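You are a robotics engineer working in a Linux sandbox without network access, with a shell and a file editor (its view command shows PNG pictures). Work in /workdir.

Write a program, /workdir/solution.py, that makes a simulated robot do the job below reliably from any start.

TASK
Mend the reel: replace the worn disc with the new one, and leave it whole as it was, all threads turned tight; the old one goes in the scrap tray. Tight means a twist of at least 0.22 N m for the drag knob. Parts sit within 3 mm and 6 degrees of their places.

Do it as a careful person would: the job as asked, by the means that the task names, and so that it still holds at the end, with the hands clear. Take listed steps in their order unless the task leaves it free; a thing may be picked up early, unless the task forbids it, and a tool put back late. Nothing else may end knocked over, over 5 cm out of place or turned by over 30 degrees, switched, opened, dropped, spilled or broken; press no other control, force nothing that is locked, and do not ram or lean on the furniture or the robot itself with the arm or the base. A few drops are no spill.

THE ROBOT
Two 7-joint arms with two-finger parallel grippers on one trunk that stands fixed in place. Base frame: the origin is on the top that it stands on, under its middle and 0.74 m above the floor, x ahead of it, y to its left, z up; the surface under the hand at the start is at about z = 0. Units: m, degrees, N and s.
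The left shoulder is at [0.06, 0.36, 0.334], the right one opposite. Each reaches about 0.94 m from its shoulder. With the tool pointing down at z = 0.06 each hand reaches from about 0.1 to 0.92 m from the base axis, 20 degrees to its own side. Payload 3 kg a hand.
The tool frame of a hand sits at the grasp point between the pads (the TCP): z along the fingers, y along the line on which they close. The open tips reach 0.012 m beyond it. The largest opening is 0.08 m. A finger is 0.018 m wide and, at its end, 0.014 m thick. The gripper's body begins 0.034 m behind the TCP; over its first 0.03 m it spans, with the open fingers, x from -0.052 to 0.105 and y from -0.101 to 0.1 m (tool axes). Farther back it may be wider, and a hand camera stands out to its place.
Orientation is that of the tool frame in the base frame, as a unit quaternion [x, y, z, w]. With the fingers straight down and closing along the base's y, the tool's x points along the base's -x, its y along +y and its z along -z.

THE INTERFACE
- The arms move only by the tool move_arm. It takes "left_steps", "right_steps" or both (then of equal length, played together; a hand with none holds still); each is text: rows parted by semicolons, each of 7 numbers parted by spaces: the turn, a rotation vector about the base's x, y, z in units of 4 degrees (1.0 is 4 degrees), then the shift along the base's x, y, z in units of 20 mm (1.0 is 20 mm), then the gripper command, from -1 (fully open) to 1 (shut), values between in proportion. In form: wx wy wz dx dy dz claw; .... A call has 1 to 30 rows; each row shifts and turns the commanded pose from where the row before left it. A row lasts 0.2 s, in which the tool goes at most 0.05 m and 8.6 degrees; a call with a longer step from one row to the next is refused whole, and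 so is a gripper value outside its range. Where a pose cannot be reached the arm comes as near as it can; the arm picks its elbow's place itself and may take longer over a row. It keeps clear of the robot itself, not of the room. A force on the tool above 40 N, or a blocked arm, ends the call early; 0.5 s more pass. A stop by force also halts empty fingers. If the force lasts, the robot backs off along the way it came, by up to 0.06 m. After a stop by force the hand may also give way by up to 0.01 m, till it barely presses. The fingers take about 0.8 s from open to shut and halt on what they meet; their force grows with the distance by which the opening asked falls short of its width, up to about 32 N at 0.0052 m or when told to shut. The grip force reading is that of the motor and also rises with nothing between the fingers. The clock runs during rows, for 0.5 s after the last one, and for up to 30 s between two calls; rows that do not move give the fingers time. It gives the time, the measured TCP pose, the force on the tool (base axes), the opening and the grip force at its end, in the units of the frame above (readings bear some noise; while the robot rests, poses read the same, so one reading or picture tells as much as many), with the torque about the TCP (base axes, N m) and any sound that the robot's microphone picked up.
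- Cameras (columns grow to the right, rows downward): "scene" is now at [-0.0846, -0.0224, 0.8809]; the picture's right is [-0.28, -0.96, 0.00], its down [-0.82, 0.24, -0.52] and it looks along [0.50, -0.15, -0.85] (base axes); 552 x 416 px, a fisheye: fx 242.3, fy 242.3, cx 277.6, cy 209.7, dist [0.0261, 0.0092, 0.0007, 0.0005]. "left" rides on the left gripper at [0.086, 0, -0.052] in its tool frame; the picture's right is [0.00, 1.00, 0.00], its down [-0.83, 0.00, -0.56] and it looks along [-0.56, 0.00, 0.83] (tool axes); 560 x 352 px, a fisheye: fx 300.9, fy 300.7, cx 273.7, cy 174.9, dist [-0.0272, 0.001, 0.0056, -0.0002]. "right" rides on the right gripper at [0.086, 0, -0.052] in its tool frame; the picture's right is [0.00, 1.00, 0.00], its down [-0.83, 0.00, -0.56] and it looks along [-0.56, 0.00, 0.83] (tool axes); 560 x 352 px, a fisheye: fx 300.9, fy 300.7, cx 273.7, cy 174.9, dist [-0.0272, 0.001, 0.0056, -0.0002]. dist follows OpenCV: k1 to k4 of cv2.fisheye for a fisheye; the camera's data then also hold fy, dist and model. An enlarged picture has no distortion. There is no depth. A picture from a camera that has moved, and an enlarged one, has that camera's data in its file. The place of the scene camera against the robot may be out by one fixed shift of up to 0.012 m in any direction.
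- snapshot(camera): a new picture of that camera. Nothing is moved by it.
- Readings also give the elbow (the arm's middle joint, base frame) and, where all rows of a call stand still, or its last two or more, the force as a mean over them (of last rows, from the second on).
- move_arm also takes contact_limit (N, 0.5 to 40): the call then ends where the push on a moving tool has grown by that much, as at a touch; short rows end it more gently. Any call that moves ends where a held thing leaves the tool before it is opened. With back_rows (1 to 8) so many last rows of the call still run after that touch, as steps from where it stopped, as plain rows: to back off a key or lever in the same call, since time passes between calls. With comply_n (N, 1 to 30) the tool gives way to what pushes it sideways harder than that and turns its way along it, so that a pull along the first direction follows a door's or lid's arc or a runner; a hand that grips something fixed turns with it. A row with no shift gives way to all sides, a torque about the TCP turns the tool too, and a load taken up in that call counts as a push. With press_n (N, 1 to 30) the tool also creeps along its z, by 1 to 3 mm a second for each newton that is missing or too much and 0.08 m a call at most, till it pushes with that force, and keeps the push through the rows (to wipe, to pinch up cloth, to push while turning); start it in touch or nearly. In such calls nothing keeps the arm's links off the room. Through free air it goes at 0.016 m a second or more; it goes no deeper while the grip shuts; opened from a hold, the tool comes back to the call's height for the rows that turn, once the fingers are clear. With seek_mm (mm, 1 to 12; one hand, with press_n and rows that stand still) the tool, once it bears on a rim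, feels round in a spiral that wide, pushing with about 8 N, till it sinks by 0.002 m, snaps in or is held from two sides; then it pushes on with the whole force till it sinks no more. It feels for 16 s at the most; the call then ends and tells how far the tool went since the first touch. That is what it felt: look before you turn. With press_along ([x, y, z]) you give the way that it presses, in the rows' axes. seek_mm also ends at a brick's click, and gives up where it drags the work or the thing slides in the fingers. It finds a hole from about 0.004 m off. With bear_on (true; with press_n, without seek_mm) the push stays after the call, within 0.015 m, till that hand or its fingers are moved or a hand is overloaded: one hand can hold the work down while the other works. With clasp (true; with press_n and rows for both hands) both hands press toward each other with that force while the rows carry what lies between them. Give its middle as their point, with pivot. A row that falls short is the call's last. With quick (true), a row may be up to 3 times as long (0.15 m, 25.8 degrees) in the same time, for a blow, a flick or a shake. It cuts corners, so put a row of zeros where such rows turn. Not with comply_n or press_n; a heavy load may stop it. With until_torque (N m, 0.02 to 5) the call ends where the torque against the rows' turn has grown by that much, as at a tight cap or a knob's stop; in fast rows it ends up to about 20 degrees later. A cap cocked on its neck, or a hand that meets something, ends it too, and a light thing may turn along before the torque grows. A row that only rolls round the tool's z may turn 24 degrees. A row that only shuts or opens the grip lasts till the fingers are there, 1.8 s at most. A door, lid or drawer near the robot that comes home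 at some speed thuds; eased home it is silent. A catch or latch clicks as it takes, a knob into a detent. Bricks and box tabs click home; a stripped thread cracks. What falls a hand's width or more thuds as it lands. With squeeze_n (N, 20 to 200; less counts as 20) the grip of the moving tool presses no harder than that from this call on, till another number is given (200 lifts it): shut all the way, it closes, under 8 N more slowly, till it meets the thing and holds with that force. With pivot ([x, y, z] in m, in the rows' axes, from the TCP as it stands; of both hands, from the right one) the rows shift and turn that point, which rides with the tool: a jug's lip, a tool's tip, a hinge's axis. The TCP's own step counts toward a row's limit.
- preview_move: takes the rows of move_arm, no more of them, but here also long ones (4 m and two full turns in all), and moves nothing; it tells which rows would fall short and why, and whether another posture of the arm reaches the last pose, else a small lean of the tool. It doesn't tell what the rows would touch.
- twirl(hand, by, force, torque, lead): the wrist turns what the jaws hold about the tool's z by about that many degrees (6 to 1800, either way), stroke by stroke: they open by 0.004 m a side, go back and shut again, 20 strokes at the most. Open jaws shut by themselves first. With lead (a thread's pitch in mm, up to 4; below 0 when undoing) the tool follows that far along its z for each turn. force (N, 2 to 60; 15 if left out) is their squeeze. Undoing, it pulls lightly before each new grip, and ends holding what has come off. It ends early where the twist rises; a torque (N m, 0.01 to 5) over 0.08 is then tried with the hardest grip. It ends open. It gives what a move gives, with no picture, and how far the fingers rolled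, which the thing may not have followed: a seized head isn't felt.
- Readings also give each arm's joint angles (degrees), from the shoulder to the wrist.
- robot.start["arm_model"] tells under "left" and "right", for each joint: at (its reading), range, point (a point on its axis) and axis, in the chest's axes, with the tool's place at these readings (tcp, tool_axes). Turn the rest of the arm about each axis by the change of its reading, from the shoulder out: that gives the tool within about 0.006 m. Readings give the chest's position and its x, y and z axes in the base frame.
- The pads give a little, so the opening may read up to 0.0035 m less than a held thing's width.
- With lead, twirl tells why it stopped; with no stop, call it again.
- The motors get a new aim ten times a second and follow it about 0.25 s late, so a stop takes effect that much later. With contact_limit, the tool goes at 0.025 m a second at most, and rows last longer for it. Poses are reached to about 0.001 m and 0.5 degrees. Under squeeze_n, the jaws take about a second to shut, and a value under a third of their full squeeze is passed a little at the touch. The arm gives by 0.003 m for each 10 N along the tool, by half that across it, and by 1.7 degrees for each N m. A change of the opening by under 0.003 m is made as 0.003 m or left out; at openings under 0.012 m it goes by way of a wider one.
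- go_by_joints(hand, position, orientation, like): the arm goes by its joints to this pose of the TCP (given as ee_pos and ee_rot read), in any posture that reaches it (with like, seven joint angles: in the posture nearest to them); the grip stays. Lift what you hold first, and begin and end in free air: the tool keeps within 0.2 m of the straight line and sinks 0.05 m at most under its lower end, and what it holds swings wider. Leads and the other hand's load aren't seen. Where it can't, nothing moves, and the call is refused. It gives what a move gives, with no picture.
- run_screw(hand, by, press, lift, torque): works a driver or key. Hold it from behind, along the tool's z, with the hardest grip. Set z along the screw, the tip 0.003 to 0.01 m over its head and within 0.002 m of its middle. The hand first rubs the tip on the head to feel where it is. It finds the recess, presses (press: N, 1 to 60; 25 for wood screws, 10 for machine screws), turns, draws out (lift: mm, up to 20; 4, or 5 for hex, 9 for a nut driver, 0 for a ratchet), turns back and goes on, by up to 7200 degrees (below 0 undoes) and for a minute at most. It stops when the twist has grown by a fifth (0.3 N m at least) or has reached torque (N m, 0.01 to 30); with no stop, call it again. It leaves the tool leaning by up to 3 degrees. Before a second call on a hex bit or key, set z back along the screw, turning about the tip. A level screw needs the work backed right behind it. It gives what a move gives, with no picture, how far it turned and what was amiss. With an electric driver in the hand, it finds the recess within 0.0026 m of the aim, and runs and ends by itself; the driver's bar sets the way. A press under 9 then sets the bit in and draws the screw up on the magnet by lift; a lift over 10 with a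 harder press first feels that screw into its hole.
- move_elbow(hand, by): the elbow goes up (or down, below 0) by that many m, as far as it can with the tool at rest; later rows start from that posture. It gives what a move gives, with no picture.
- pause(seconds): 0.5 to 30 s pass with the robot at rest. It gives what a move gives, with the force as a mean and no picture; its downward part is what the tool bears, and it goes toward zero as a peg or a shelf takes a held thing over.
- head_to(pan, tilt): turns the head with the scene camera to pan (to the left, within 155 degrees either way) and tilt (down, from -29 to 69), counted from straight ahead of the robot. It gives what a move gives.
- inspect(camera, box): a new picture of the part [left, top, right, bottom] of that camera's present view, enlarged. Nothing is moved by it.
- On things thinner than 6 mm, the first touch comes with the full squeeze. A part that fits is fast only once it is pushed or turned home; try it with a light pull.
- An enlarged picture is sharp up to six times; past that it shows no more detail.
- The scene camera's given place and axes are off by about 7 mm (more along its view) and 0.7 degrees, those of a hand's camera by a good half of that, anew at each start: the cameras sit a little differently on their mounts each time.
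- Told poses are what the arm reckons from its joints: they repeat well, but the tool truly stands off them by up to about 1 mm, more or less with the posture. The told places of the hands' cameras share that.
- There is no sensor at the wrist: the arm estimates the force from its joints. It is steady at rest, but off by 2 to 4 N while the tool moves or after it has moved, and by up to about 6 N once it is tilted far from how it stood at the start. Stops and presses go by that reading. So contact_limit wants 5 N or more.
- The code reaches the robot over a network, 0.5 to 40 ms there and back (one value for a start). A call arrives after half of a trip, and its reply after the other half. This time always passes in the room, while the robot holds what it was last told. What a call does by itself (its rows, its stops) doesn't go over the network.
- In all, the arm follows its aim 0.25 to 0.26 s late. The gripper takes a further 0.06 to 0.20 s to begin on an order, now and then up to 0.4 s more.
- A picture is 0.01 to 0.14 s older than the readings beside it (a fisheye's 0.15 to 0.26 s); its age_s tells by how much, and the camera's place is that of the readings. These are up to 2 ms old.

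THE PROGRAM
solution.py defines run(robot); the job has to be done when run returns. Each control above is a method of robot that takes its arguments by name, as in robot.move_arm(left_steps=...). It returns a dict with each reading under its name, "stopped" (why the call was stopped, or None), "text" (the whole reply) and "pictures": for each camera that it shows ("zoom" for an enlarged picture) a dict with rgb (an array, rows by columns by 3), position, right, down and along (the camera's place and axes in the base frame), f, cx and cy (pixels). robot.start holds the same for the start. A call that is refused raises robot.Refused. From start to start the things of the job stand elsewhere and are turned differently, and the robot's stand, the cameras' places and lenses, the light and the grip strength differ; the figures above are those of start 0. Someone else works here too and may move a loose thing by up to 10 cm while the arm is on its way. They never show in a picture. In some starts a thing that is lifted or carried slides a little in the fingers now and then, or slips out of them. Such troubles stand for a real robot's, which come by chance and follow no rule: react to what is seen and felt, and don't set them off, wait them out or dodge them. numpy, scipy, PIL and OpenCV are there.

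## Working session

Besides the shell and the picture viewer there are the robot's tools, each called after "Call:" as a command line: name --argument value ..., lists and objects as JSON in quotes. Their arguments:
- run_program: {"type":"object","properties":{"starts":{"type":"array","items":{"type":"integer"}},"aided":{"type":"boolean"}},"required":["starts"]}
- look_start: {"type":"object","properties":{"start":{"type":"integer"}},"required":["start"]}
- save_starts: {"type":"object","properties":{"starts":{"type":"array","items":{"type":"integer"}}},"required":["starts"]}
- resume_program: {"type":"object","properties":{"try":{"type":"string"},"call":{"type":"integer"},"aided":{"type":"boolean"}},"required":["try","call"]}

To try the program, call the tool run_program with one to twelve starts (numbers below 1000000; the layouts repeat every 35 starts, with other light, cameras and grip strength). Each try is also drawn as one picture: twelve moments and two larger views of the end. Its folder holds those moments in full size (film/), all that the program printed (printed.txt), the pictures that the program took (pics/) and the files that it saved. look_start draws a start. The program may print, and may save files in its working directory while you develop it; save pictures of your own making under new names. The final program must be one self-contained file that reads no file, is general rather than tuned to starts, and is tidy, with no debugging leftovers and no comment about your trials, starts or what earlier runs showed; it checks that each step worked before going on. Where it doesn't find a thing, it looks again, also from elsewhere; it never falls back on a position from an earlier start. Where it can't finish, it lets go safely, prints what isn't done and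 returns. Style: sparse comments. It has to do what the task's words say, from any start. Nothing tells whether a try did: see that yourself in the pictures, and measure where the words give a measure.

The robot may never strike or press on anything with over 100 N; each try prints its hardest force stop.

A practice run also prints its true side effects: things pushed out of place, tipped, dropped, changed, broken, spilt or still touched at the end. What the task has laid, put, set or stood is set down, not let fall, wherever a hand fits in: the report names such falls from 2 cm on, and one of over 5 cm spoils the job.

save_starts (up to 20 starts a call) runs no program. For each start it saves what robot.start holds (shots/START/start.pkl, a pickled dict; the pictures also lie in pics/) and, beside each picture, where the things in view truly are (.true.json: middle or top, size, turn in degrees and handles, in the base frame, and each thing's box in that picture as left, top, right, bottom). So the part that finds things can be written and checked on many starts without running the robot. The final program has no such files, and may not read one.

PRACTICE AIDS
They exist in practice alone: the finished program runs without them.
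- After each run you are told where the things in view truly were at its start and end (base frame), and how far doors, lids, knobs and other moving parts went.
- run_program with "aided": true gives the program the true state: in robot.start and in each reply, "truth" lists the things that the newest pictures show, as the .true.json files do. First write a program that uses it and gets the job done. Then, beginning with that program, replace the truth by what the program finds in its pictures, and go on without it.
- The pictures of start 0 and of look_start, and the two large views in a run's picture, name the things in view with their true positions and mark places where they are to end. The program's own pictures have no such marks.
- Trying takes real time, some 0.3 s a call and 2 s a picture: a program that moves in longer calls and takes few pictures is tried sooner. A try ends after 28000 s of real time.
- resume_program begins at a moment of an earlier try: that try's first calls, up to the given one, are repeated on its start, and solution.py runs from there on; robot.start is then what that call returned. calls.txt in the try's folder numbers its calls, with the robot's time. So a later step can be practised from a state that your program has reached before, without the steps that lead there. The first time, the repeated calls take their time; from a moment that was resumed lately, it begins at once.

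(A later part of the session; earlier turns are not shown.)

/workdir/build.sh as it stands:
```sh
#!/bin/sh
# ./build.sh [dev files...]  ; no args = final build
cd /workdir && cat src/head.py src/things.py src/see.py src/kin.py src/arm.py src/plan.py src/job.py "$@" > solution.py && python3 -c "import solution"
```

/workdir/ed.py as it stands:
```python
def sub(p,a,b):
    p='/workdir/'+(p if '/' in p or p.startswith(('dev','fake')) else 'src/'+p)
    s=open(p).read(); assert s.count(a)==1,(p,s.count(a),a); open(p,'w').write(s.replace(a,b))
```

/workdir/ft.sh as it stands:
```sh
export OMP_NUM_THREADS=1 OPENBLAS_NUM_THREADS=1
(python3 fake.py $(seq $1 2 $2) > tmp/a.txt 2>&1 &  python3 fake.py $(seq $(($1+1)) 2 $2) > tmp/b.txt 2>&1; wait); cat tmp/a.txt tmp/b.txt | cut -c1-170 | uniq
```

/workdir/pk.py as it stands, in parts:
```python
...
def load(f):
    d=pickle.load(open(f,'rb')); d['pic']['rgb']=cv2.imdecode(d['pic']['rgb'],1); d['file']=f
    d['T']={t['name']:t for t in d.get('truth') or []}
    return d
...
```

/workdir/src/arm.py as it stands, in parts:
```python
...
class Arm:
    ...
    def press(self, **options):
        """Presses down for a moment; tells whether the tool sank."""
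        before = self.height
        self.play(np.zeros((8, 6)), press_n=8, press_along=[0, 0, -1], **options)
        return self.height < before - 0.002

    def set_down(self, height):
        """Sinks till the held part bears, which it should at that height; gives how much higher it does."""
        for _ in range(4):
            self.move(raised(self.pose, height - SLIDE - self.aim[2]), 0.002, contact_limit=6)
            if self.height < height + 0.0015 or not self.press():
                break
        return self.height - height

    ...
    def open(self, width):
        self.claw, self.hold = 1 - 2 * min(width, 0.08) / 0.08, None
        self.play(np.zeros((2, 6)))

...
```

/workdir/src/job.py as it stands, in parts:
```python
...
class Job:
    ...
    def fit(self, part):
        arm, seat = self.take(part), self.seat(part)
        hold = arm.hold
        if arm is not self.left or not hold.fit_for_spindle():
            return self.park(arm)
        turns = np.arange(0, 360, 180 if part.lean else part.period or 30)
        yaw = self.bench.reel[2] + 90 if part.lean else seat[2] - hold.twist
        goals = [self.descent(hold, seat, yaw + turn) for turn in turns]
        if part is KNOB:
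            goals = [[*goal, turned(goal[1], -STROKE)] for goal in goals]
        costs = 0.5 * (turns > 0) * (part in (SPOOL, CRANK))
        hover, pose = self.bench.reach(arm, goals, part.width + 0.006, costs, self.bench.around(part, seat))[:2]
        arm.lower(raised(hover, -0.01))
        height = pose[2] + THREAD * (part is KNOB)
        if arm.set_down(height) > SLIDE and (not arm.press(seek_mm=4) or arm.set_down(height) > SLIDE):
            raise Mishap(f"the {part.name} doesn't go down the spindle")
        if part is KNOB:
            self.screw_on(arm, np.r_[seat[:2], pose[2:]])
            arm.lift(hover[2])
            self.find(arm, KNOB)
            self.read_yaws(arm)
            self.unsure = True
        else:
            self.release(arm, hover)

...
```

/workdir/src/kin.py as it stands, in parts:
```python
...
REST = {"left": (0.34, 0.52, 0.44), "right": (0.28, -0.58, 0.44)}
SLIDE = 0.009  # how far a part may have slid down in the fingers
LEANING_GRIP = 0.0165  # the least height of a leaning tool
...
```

```bash
cd /workdir && timeout 570 sh ft.sh 12 19; cat tmp/odd.txt | cut -c1-110 | head -30
```

```text
12 ok 72 475 gbj 0 0 carry 3.8 top 0.30 
14 ok 77 409 gbj 0 0 carry 2.6 top 0.17 
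16 ok 119 485 gbj 0 0 carry 3.5 top 0.17 l:pick:0
18 ok 110 419 gbj 0 0 carry 3.6 top 0.17 
13 ok 69 420 gbj 0 0 carry 3.0 top 0.17 
15 ok 82 416 gbj 0 0 carry 2.5 top 0.17 
17 ok 101 440 gbj 0 0 carry 3.0 top 0.17 
19 ok 88 460 gbj 1 1 carry 3.2 top 0.21 
104 the left arm finds no clear way 7 26 gbj 0 0 carry 0.0 top 0.00 l:survey:0
106 many 46 245 gbj 0 0 carry 1.7 top 0.17 l:pick:0 l:pick:0 r:pick:0 r:pick:0 l:pick:0 l:pick:0 r:pick:0
108 ok 62 465 gbj 5 2 carry 4.8 top 0.39 r:pick:0 r:pick:0
110 ok 85 439 gbj 0 0 carry 2.6 top 0.17 
112 the left arm finds no clear way 6 25 gbj 0 0 carry 0.0 top 0.00 l:survey:0
114 many 48 245 gbj 0 0 carry 1.7 top 0.17 l:pick:0 l:pick:0 r:pick:0 r:pick:0 l:pick:0 l:pick:0 r:pick:0
116 ok 92 454 gbj 2 0 carry 3.7 top 0.32 r:pick:0 r:pick:0
118 many 94 397 gbj 0 0 carry 2.3 top 0.19 l:pick:0 l:pick:0 r:pick:0 r:pick:0 l:pick:0 l:pick:0 r:pick:0
105 ok 73 445 gbj 1 0 carry 2.9 top 0.21 
107 ok 73 457 gbj 0 0 carry 2.9 top 0.17 
109 many 12 61 gbj 1 0 carry 0.0 top 0.00 l:pick:0 l:pick:0 r:pick:0 r:pick:0 l:pick:0 l:pick:0 r:pick:0
111 many 41 262 gbj 0 0 carry 2.8 top 0.38 l:pick:0 l:pick:0 r:pick:0 r:pick:0 l:pick:0 l:pick:0 r:pick:0
113 ok 90 436 gbj 1 0 carry 3.0 top 0.18 
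115 ok 99 426 gbj 1 0 carry 2.6 top 0.17 
117 many 13 60 gbj 1 0 carry 0.0 top 0.00 l:pick:0 l:pick:0 r:pick:0 r:pick:0 l:pick:0 l:pick:0 r:pick:0
119 ok 88 517 gbj 0 0 carry 3.0 top 0.17 l:pick:0 l:pick:0
```

```bash
cd /workdir && cat > solution.py <<'EOF'
def run(robot):
    print(robot.start["left_ee_pos"], robot.start["left_opening"], robot.start["left_gripper_force"], robot.start["text"][-200:])
    r = robot.snapshot(camera="left")
    print([(t["name"], t.get("centre"), t.get("tilt")) for t in r["truth"] if "spool" in t["name"]])
EOF
```

```text
(no output)
```

Call:
resume_program --try "030_start21" --call 203 --aided true

```text
start 21: the program ran to its end; ended at 516 s after 1 calls; force stops 0; side effects: tr spool is still touched; picture: runs/037_start21/film.png
truly, at the start (base frame, m): new disc middle [0.483, -0.285, 0.005], turned 171.0 degrees; line spool middle [0.297, -0.127, 0.058], turned -45.0 degrees; reel crank middle [0.297, -0.127, 0.091], turned -45.0 degrees; brass collar middle [0.297, -0.127, 0.092], turned -45.0 degrees; drag knob middle [0.297, -0.127, 0.109], turned -45.0 degrees; scrap top [0.157, 0.0, 0.004], turned -33.0 degrees; leaflet middle [0.509, 0.02, 0.133], turned -47.0 degrees
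truly, at the end (base frame, m): line spool middle [0.297, -0.128, 0.058], turned -42.0 degrees; reel crank middle [0.403, -0.277, 0.013], turned 90.0 degrees; brass collar middle [0.262, 0.037, 0.005], turned -82.0 degrees; drag knob middle [0.332, -0.29, 0.012], turned -43.0 degrees; worn disc middle [0.157, -0.001, 0.009], turned 38.0 degrees; scrap top [0.157, 0.0, 0.004], turned -33.0 degrees; scrap tray middle [0.157, 0.0, 0.011], turned -33.0 degrees; leaflet middle [0.509, 0.02, 0.133], turned -47.0 degrees
[0.2974, -0.1276, 0.0886] 0.032 27.4  joints allow a turn about the tool's z of: [160.0, -240.0]
chest position: [-0.0, -0.0001, 0.3338]
chest axes: [[1.0, 0.0, 0.0001], [0.0, 1.0, 0.0], [-0.0001, 0.0, 1.0]]
head pan, tilt: [-14.9, 68.7]
[('line spool', [0.297, -0.128, 0.058], 0)]
```

```bash
cd /workdir && ./build.sh
```

```text
(no output)
```

```bash
cd /workdir && cat > tmp/e10.py <<'EOF'
import sys; sys.path.insert(0,'/workdir')
from ed import sub
sub('job.py', '''        if arm.set_down(height) > SLIDE and (not arm.press(seek_mm=4) or arm.set_down(height) > SLIDE):
''', '''        if arm.set_down(height) > SLIDE and arm.press(seek_mm=4):
            arm.set_down(height)
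        if arm.height > height + UTMOST_SLIDE:
''')
sub('arm.py', "SLIDE = 0.009  # how", "SLIDE, UTMOST_SLIDE = 0.009, 0.0135  # how")
EOF
python3 tmp/e10.py && ./build.sh dev.py && timeout 300 sh ft.sh 0 1 && ./build.sh && awk 'length>120{print FNR": "length}' solution.py; cp solution.py old/final_038.py
```

```text
Traceback (most recent call last):
  File "/workdir/tmp/e10.py", line 8, in <module>
    sub('arm.py', "SLIDE = 0.009  # how", "SLIDE, UTMOST_SLIDE = 0.009, 0.0135  # how")
    ~~~^^^^^^^^^^^^^^^^^^^^^^^^^^^^^^^^^^^^^^^^^^^^^^^^^^^^^^^^^^^^^^^^^^^^^^^^^^^^^^^^
  File "/workdir/ed.py", line 3, in sub
    s=open(p).read(); assert s.count(a)==1,(p,s.count(a),a); open(p,'w').write(s.replace(a,b))
                             ^^^^^^^^^^^^^
AssertionError: ('/workdir/src/arm.py', 0, 'SLIDE = 0.009  # how')
```

```bash
cd /workdir && sed -i 's/^SLIDE = 0.009  # how/SLIDE, UTMOST_SLIDE = 0.009, 0.0135  # how/' src/kin.py && grep -n "UTMOST_SLIDE" src/*.py && ./build.sh dev.py && timeout 300 sh ft.sh 0 1; ./build.sh && awk 'length>120{print FNR": "length}' solution.py; cp solution.py old/final_038.py; wc -l solution.py; tail -8 solution.py
```

```text
src/job.py:329:        if arm.height > height + UTMOST_SLIDE:
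src/kin.py:16:SLIDE, UTMOST_SLIDE = 0.009, 0.0135  # how far a part may have slid down in the fingers
0 ok 91 437 gbj 0 0 carry 3.5 top 0.20 
1 ok 93 443 gbj 0 0 carry 3.1 top 0.17 
1386 solution.py

def run(robot):
    job = Job(robot)
    try:
        job.work()
        print("The new disc is in, the drag knob is tight and the worn disc lies in the scrap tray.")
    except (Trouble, Mishap, robot.Refused) as reason:
        job.give_up(reason)
```

Call:
run_program --starts '[32,33,34,210,214,219,222,226,229,231,237,240]'

```text
start 32: the program ran to its end; ended at 866 s after 334 calls; force stops 0; side effects: none; picture: runs/038_start32/film.png
truly, at the start (base frame, m): new disc middle [0.28, -0.35, 0.005], turned -177.0 degrees; line spool middle [0.32, -0.2, 0.058], turned -90.0 degrees; reel crank middle [0.32, -0.2, 0.091], turned -90.0 degrees; brass collar middle [0.32, -0.2, 0.092], turned -90.0 degrees; drag knob middle [0.32, -0.2, 0.109], turned -90.0 degrees; scrap top [0.258, 0.017, 0.004], turned -73.0 degrees; leaflet middle [0.564, -0.141, 0.133], turned -87.0 degrees
truly, at the end (base frame, m): line spool middle [0.32, -0.2, 0.058], turned -90.0 degrees; reel crank middle [0.321, -0.2, 0.091], turned -89.0 degrees; brass collar middle [0.32, -0.2, 0.092], turned -172.0 degrees; drag knob middle [0.32, -0.2, 0.109], turned 74.0 degrees; worn disc middle [0.258, 0.018, 0.009], turned -168.0 degrees; scrap top [0.258, 0.017, 0.004], turned -73.0 degrees
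The new disc is in, the drag knob is tight and the worn disc lies in the scrap tray.

start 33: the program ran to its end; ended at 977 s after 387 calls; force stops 0; side effects: none; picture: runs/038_start33/film.png
truly, at the start (base frame, m): new disc middle [0.454, -0.384, 0.005], turned 106.0 degrees; line spool middle [0.297, -0.127, 0.058], turned -45.0 degrees; reel crank middle [0.297, -0.127, 0.091], turned -45.0 degrees; brass collar middle [0.297, -0.127, 0.092], turned -45.0 degrees; drag knob middle [0.297, -0.127, 0.109], turned -45.0 degrees; scrap top [0.125, 0.154, 0.004], turned -69.0 degrees; leaflet middle [0.489, 0.006, 0.133], turned -38.0 degrees
truly, at the end (base frame, m): new disc middle [0.297, -0.127, 0.033], turned 89.0 degrees; line spool middle [0.297, -0.127, 0.058], turned -43.0 degrees; reel crank middle [0.297, -0.127, 0.091], turned -45.0 degrees; brass collar middle [0.296, -0.127, 0.092], turned -37.0 degrees; drag knob middle [0.297, -0.127, 0.109], turned -167.0 degrees; worn disc middle [0.124, 0.155, 0.009], turned -9.0 degrees; scrap top [0.125, 0.154, 0.004], turned -69.0 degrees
The new disc is in, the drag knob is tight and the worn disc lies in the scrap tray.

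start 34: the program ran to its end; ended at 768 s after 303 calls; force stops 0; side effects: none; picture: runs/038_start34/film.png
truly, at the start (base frame, m): new disc middle [0.253, -0.312, 0.005], turned 96.0 degrees; line spool middle [0.27, -0.15, 0.058], turned -90.0 degrees; reel crank middle [0.27, -0.15, 0.091], turned -90.0 degrees; brass collar middle [0.27, -0.15, 0.092], turned -90.0 degrees; drag knob middle [0.27, -0.15, 0.109], turned -90.0 degrees; scrap top [0.153, 0.061, 0.004], turned -60.0 degrees; leaflet middle [0.536, -0.17, 0.133], turned -84.0 degrees
truly, at the end (base frame, m): new disc middle [0.27, -0.15, 0.033], turned -174.0 degrees; line spool middle [0.27, -0.15, 0.058], turned -89.0 degrees; reel crank middle [0.271, -0.15, 0.091], turned -90.0 degrees; brass collar middle [0.27, -0.151, 0.092], turned -148.0 degrees; drag knob middle [0.27, -0.15, 0.109], turned 70.0 degrees; worn disc middle [0.153, 0.063, 0.009], turned -150.0 degrees; scrap top [0.153, 0.061, 0.004], turned -60.0 degrees
The new disc is in, the drag knob is tight and the worn disc lies in the scrap tray.

start 210: the program ran to its end; ended at 801 s after 326 calls; force stops 0; side effects: none; picture: runs/038_start210/film.png
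truly, at the start (base frame, m): new disc middle [0.069, -0.168, 0.005], turned -173.0 degrees; line spool middle [0.22, -0.15, 0.058], turned -90.0 degrees; reel crank middle [0.22, -0.15, 0.091], turned -90.0 degrees; brass collar middle [0.22, -0.15, 0.092], turned -90.0 degrees; drag knob middle [0.22, -0.15, 0.109], turned -90.0 degrees; scrap top [0.102, 0.154, 0.004], turned -78.0 degrees; leaflet middle [0.465, -0.166, 0.133], turned -95.0 degrees
truly, at the end (base frame, m): line spool middle [0.22, -0.15, 0.058], turned -89.0 degrees; reel crank middle [0.22, -0.15, 0.091], turned -90.0 degrees; brass collar middle [0.22, -0.15, 0.092], turned -143.0 degrees; drag knob middle [0.22, -0.15, 0.109], turned 146.0 degrees; worn disc middle [0.102, 0.152, 0.009], turned 162.0 degrees; scrap top [0.102, 0.154, 0.004], turned -78.0 degrees
The new disc is in, the drag knob is tight and the worn disc lies in the scrap tray.

start 214: the program ran to its end; ended at 811 s after 317 calls; force stops 0; side effects: none; picture: runs/038_start214/film.png
truly, at the start (base frame, m): new disc middle [0.247, -0.245, 0.005], turned 45.0 degrees; line spool middle [0.17, -0.05, 0.058], turned -90.0 degrees; reel crank middle [0.17, -0.05, 0.091], turned -90.0 degrees; drag knob middle [0.17, -0.05, 0.109], turned -90.0 degrees; scrap top [0.063, 0.164, 0.004], turned -65.0 degrees; leaflet middle [0.439, -0.113, 0.133], turned -98.0 degrees
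truly, at the end (base frame, m): new disc middle [0.171, -0.05, 0.033], turned 35.0 degrees; line spool middle [0.171, -0.05, 0.058], turned -162.0 degrees; reel crank middle [0.17, -0.05, 0.091], turned -90.0 degrees; drag knob middle [0.17, -0.05, 0.109], turned 143.0 degrees; worn disc middle [0.056, 0.161, 0.009], turned 164.0 degrees; scrap top [0.063, 0.164, 0.004], turned -65.0 degrees
The new disc is in, the drag knob is tight and the worn disc lies in the scrap tray.

start 219: the program ran to its end; ended at 873 s after 349 calls; force stops 0; side effects: none; picture: runs/038_start219/film.png
truly, at the start (base frame, m): new disc middle [0.302, -0.419, 0.005], turned 123.0 degrees; line spool middle [0.27, -0.15, 0.058], turned -90.0 degrees; reel crank middle [0.27, -0.15, 0.091], turned -90.0 degrees; brass collar middle [0.27, -0.15, 0.092], turned -90.0 degrees; drag knob middle [0.27, -0.15, 0.109], turned -90.0 degrees; scrap top [0.242, 0.05, 0.004], turned -97.0 degrees; leaflet middle [0.514, -0.28, 0.133], turned -93.0 degrees
truly, at the end (base frame, m): new disc middle [0.27, -0.151, 0.033], turned 165.0 degrees; line spool middle [0.27, -0.15, 0.058], turned -93.0 degrees; reel crank middle [0.27, -0.151, 0.091], turned -90.0 degrees; brass collar middle [0.269, -0.15, 0.092], turned -120.0 degrees; drag knob middle [0.27, -0.15, 0.109], turned 83.0 degrees; worn disc middle [0.24, 0.05, 0.009], turned 173.0 degrees; scrap top [0.242, 0.05, 0.004], turned -97.0 degrees
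Setback: the new disc left the fingers.
Setback: the crank left the fingers.
The new disc is in, the drag knob is tight and the worn disc lies in the scrap tray.

start 222: the program ran to its end; ended at 871 s after 334 calls; force stops 0; side effects: none; picture: runs/038_start222/film.png
truly, at the start (base frame, m): new disc middle [0.232, -0.284, 0.005], turned -54.0 degrees; line spool middle [0.22, -0.1, 0.058], turned -90.0 degrees; reel crank middle [0.22, -0.1, 0.091], turned -90.0 degrees; brass collar middle [0.22, -0.1, 0.092], turned -90.0 degrees; drag knob middle [0.22, -0.1, 0.109], turned -90.0 degrees; scrap top [0.108, 0.152, 0.004], turned -60.0 degrees; leaflet middle [0.487, 0.009, 0.133], turned -95.0 degrees
truly, at the end (base frame, m): new disc middle [0.22, -0.1, 0.033], turned -144.0 degrees; line spool middle [0.22, -0.1, 0.058], turned -91.0 degrees; reel crank middle [0.22, -0.1, 0.091], turned 90.0 degrees; brass collar middle [0.22, -0.1, 0.092], turned -150.0 degrees; drag knob middle [0.22, -0.1, 0.109], turned 144.0 degrees; worn disc middle [0.1, 0.149, 0.009], turned 170.0 degrees; scrap top [0.108, 0.152, 0.004], turned -60.0 degrees
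The new disc is in, the drag knob is tight and the worn disc lies in the scrap tray.

start 226: the program ran to its end; ended at 818 s after 316 calls; force stops 0; side effects: none; picture: runs/038_start226/film.png
truly, at the start (base frame, m): new disc middle [0.356, -0.165, 0.005], turned -72.0 degrees; line spool middle [0.226, -0.057, 0.058], turned -45.0 degrees; reel crank middle [0.226, -0.057, 0.091], turned -45.0 degrees; brass collar middle [0.226, -0.057, 0.092], turned -45.0 degrees; drag knob middle [0.226, -0.057, 0.109], turned -45.0 degrees; scrap top [0.074, 0.165, 0.004], turned -20.0 degrees; leaflet middle [0.424, 0.134, 0.133], turned -48.0 degrees
truly, at the end (base frame, m): new disc middle [0.226, -0.057, 0.033], turned -72.0 degrees; line spool middle [0.226, -0.057, 0.058], turned -46.0 degrees; reel crank middle [0.227, -0.057, 0.091], turned -46.0 degrees; brass collar middle [0.227, -0.056, 0.092], turned -123.0 degrees; drag knob middle [0.226, -0.057, 0.109], turned 116.0 degrees; worn disc middle [0.072, 0.167, 0.009], turned -90.0 degrees; scrap top [0.074, 0.165, 0.004], turned -20.0 degrees
Setback: the brass collar left the fingers.
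The new disc is in, the drag knob is tight and the worn disc lies in the scrap tray.

start 229: the program ran to its end; ended at 830 s after 323 calls; force stops 0; side effects: none; picture: runs/038_start229/film.png
truly, at the start (base frame, m): new disc middle [0.288, -0.399, 0.005], turned 5.0 degrees; line spool middle [0.17, -0.15, 0.058], turned -90.0 degrees; reel crank middle [0.17, -0.15, 0.091], turned -90.0 degrees; brass collar middle [0.17, -0.15, 0.092], turned -90.0 degrees; drag knob middle [0.17, -0.15, 0.109], turned -90.0 degrees; scrap top [0.149, 0.125, 0.004], turned -58.0 degrees; leaflet middle [0.46, -0.066, 0.133], turned -89.0 degrees
truly, at the end (base frame, m): new disc middle [0.17, -0.151, 0.033], turned 43.0 degrees; line spool middle [0.17, -0.15, 0.058], turned 127.0 degrees; reel crank middle [0.17, -0.15, 0.091], turned -90.0 degrees; brass collar middle [0.17, -0.15, 0.092], turned -68.0 degrees; drag knob middle [0.17, -0.15, 0.109], turned 63.0 degrees; worn disc middle [0.15, 0.124, 0.009], turned -168.0 degrees; scrap top [0.149, 0.125, 0.004], turned -58.0 degrees
The new disc is in, the drag knob is tight and the worn disc lies in the scrap tray.

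start 231: the program ran to its end; ended at 751 s after 294 calls; force stops 0; side effects: none; picture: runs/038_start231/film.png
truly, at the start (base frame, m): new disc middle [0.483, -0.285, 0.005], turned 171.0 degrees; line spool middle [0.297, -0.127, 0.058], turned -45.0 degrees; reel crank middle [0.297, -0.127, 0.091], turned -45.0 degrees; brass collar middle [0.297, -0.127, 0.092], turned -45.0 degrees; drag knob middle [0.297, -0.127, 0.109], turned -45.0 degrees; scrap top [0.157, 0.0, 0.004], turned -33.0 degrees; leaflet middle [0.509, 0.02, 0.133], turned -47.0 degrees
truly, at the end (base frame, m): new disc middle [0.297, -0.127, 0.033], turned 81.0 degrees; line spool middle [0.297, -0.127, 0.058], turned -44.0 degrees; reel crank middle [0.297, -0.128, 0.091], turned -45.0 degrees; brass collar middle [0.296, -0.127, 0.092], turned 85.0 degrees; drag knob middle [0.297, -0.127, 0.109], turned 171.0 degrees; worn disc middle [0.158, 0.002, 0.009], turned 48.0 degrees; scrap top [0.157, 0.0, 0.004], turned -33.0 degrees
The new disc is in, the drag knob is tight and the worn disc lies in the scrap tray.

start 237: the program ran to its end; ended at 991 s after 405 calls; force stops 0; side effects: none; picture: runs/038_start237/film.png
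truly, at the start (base frame, m): new disc middle [0.302, -0.488, 0.005], turned 71.0 degrees; line spool middle [0.32, -0.2, 0.058], turned -90.0 degrees; reel crank middle [0.32, -0.2, 0.091], turned -90.0 degrees; brass collar middle [0.32, -0.2, 0.092], turned -90.0 degrees; drag knob middle [0.32, -0.2, 0.109], turned -90.0 degrees; scrap top [0.197, 0.011, 0.004], turned -54.0 degrees; leaflet middle [0.581, -0.116, 0.133], turned -85.0 degrees
truly, at the end (base frame, m): new disc middle [0.32, -0.2, 0.033], turned 91.0 degrees; line spool middle [0.321, -0.2, 0.058], turned -93.0 degrees; reel crank middle [0.321, -0.2, 0.091], turned -90.0 degrees; brass collar middle [0.32, -0.2, 0.092], turned -90.0 degrees; drag knob middle [0.32, -0.2, 0.109], turned 147.0 degrees; worn disc middle [0.199, 0.012, 0.009], turned -147.0 degrees; scrap top [0.197, 0.011, 0.004], turned -54.0 degrees
The new disc is in, the drag knob is tight and the worn disc lies in the scrap tray.

start 240: the program ran to its end; ended at 994 s after 413 calls; force stops 0; side effects: none; picture: runs/038_start240/film.png
truly, at the start (base frame, m): new disc middle [0.276, -0.462, 0.005], turned 8.0 degrees; line spool middle [0.27, -0.15, 0.058], turned -90.0 degrees; reel crank middle [0.27, -0.15, 0.091], turned -90.0 degrees; brass collar middle [0.27, -0.15, 0.092], turned -90.0 degrees; drag knob middle [0.27, -0.15, 0.109], turned -90.0 degrees; scrap top [0.138, 0.034, 0.004], turned -108.0 degrees; leaflet middle [0.497, -0.225, 0.133], turned -109.0 degrees
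truly, at the end (base frame, m): new disc middle [0.27, -0.15, 0.033], turned -21.0 degrees; line spool middle [0.271, -0.15, 0.058], turned -89.0 degrees; reel crank middle [0.27, -0.149, 0.091], turned -90.0 degrees; brass collar middle [0.271, -0.15, 0.092], turned -9.0 degrees; drag knob middle [0.27, -0.15, 0.109], turned 134.0 degrees; worn disc middle [0.137, 0.034, 0.009], turned -179.0 degrees; scrap top [0.138, 0.034, 0.004], turned -108.0 degrees
The new disc is in, the drag knob is tight and the worn disc lies in the scrap tray.
```

```bash
cd /workdir; cmp solution.py old/final_038.py && cmp solution.py runs/038_start32/solution.py && echo same; python3 - <<'EOF'
import glob,json,cv2,numpy as np
rows=[]
for r,c in(('32',(.32,-.2)),('210',(.22,-.15)),('214',(.17,-.05))):
    ims=[]
    for f in sorted(glob.glob(f'/workdir/runs/038_start{r}/pics/*_zoom.json')):
        p=json.load(open(f)); pos=np.array(p['position'])
        if pos[2]>.5 or np.hypot(*(pos[:2]-c))>.1: continue
        d=(np.array([*c,.07])-pos)@np.array([p[k] for k in('right','down','along')]).T; u=np.array([p['cx'],p['cy']])+p['f']*d[:2]/d[2]; k=130/(.075*p['f']/np.linalg.norm(d))
        im=cv2.warpAffine(cv2.imread(f[:-4]+'png'),np.array([[k,0,130-k*u[0]],[0,k,130-k*u[1]]]),(260,260)); cv2.putText(im,r,(4,18),0,.6,(0,255,255),2); ims.append(im)
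    rows.append(np.hstack(ims[-6:]))
cv2.imwrite('/workdir/tmp/m.png',np.vstack(rows))
EOF
grep -n "#" solution.py | cut -c1-130
```

```text
same
35:# Geometry
153:# The things of the job, each in its own frame
160:    period: float  # the turn after which it looks the same; 0 if it is round
162:    warmth: tuple  # the range of log(red / blue) over the patch
167:    seat: float  # the height of its foot on the reel
169:    grip: float  # the height of the TCP over its foot
170:    width: float  # the opening that holds it
171:    flats: float = 0  # the turn from one pair of faces to the next; 0 if any yaw will do
172:    lean: float = 0  # of the hand that fits it
173:    leans: tuple = (-25, 0, 20, 35, 50)  # with which a hand that grips it clears the bench
174:    tilt: float = 0  # how far it has fallen over, about its x
175:    handle: float = 0  # how far out along its x it is gripped
283:# Seeing
409:# The arms
424:SLIDE, UTMOST_SLIDE = 0.009, 0.0135  # how far a part may have slid down in the fingers
425:LEANING_GRIP = 0.0165  # the least height of a leaning tool
502:    offset: np.ndarray  # from the TCP to its foot: ahead, to the left and up
503:    twist: float = 0  # its yaw less the tool's
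504:    droop: float = 0  # how much lower its rim hangs for being askew
687:# Finding clear ways
689:FREE_AIR = 0.18  # the least height for a move by the joints, in which the tool may sink and tilt
703:        self.whim = 0  # how much chance has a say in the choice of goals, so that a failing step is varied
931:# The job
936:SURELY_TIGHT = 0.4  # N m; 0.22 is asked for
954:    # Looking
1097:    # Handling
1270:    # The drag knob
1317:    # The order of work
```

View /workdir/tmp/m.png

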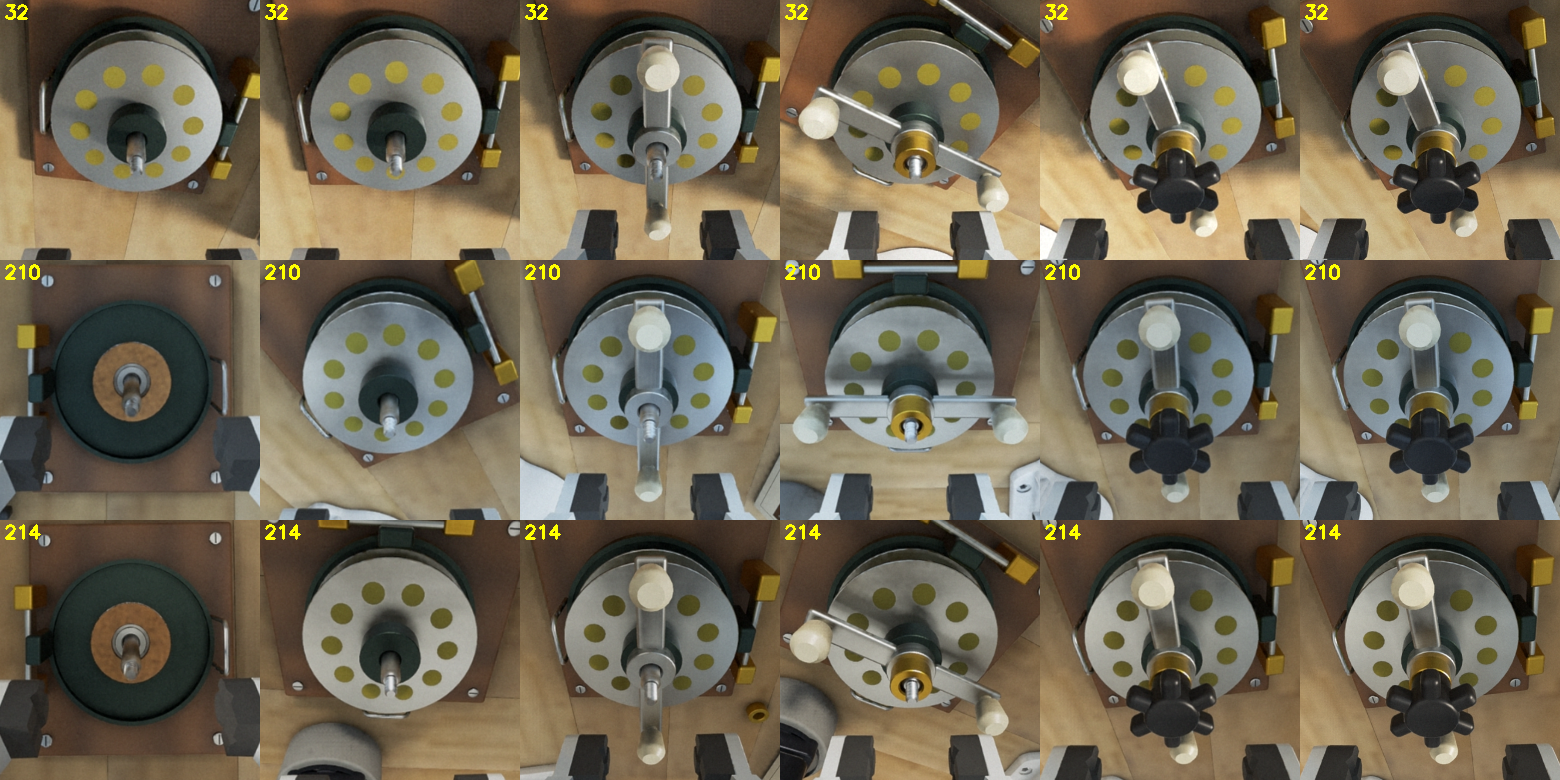

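View /workdir/runs/038_start219/film.png

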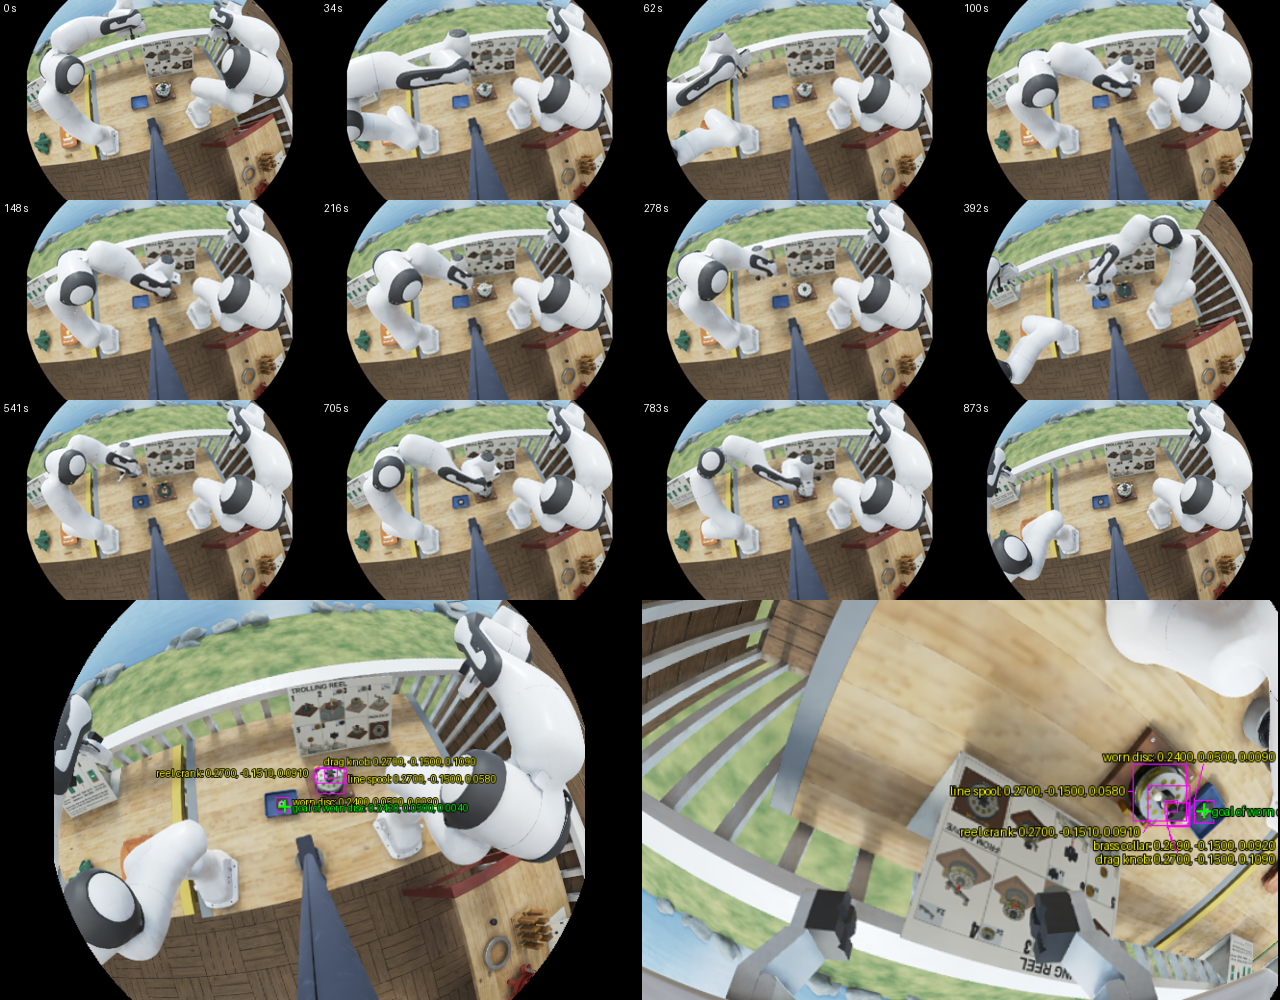

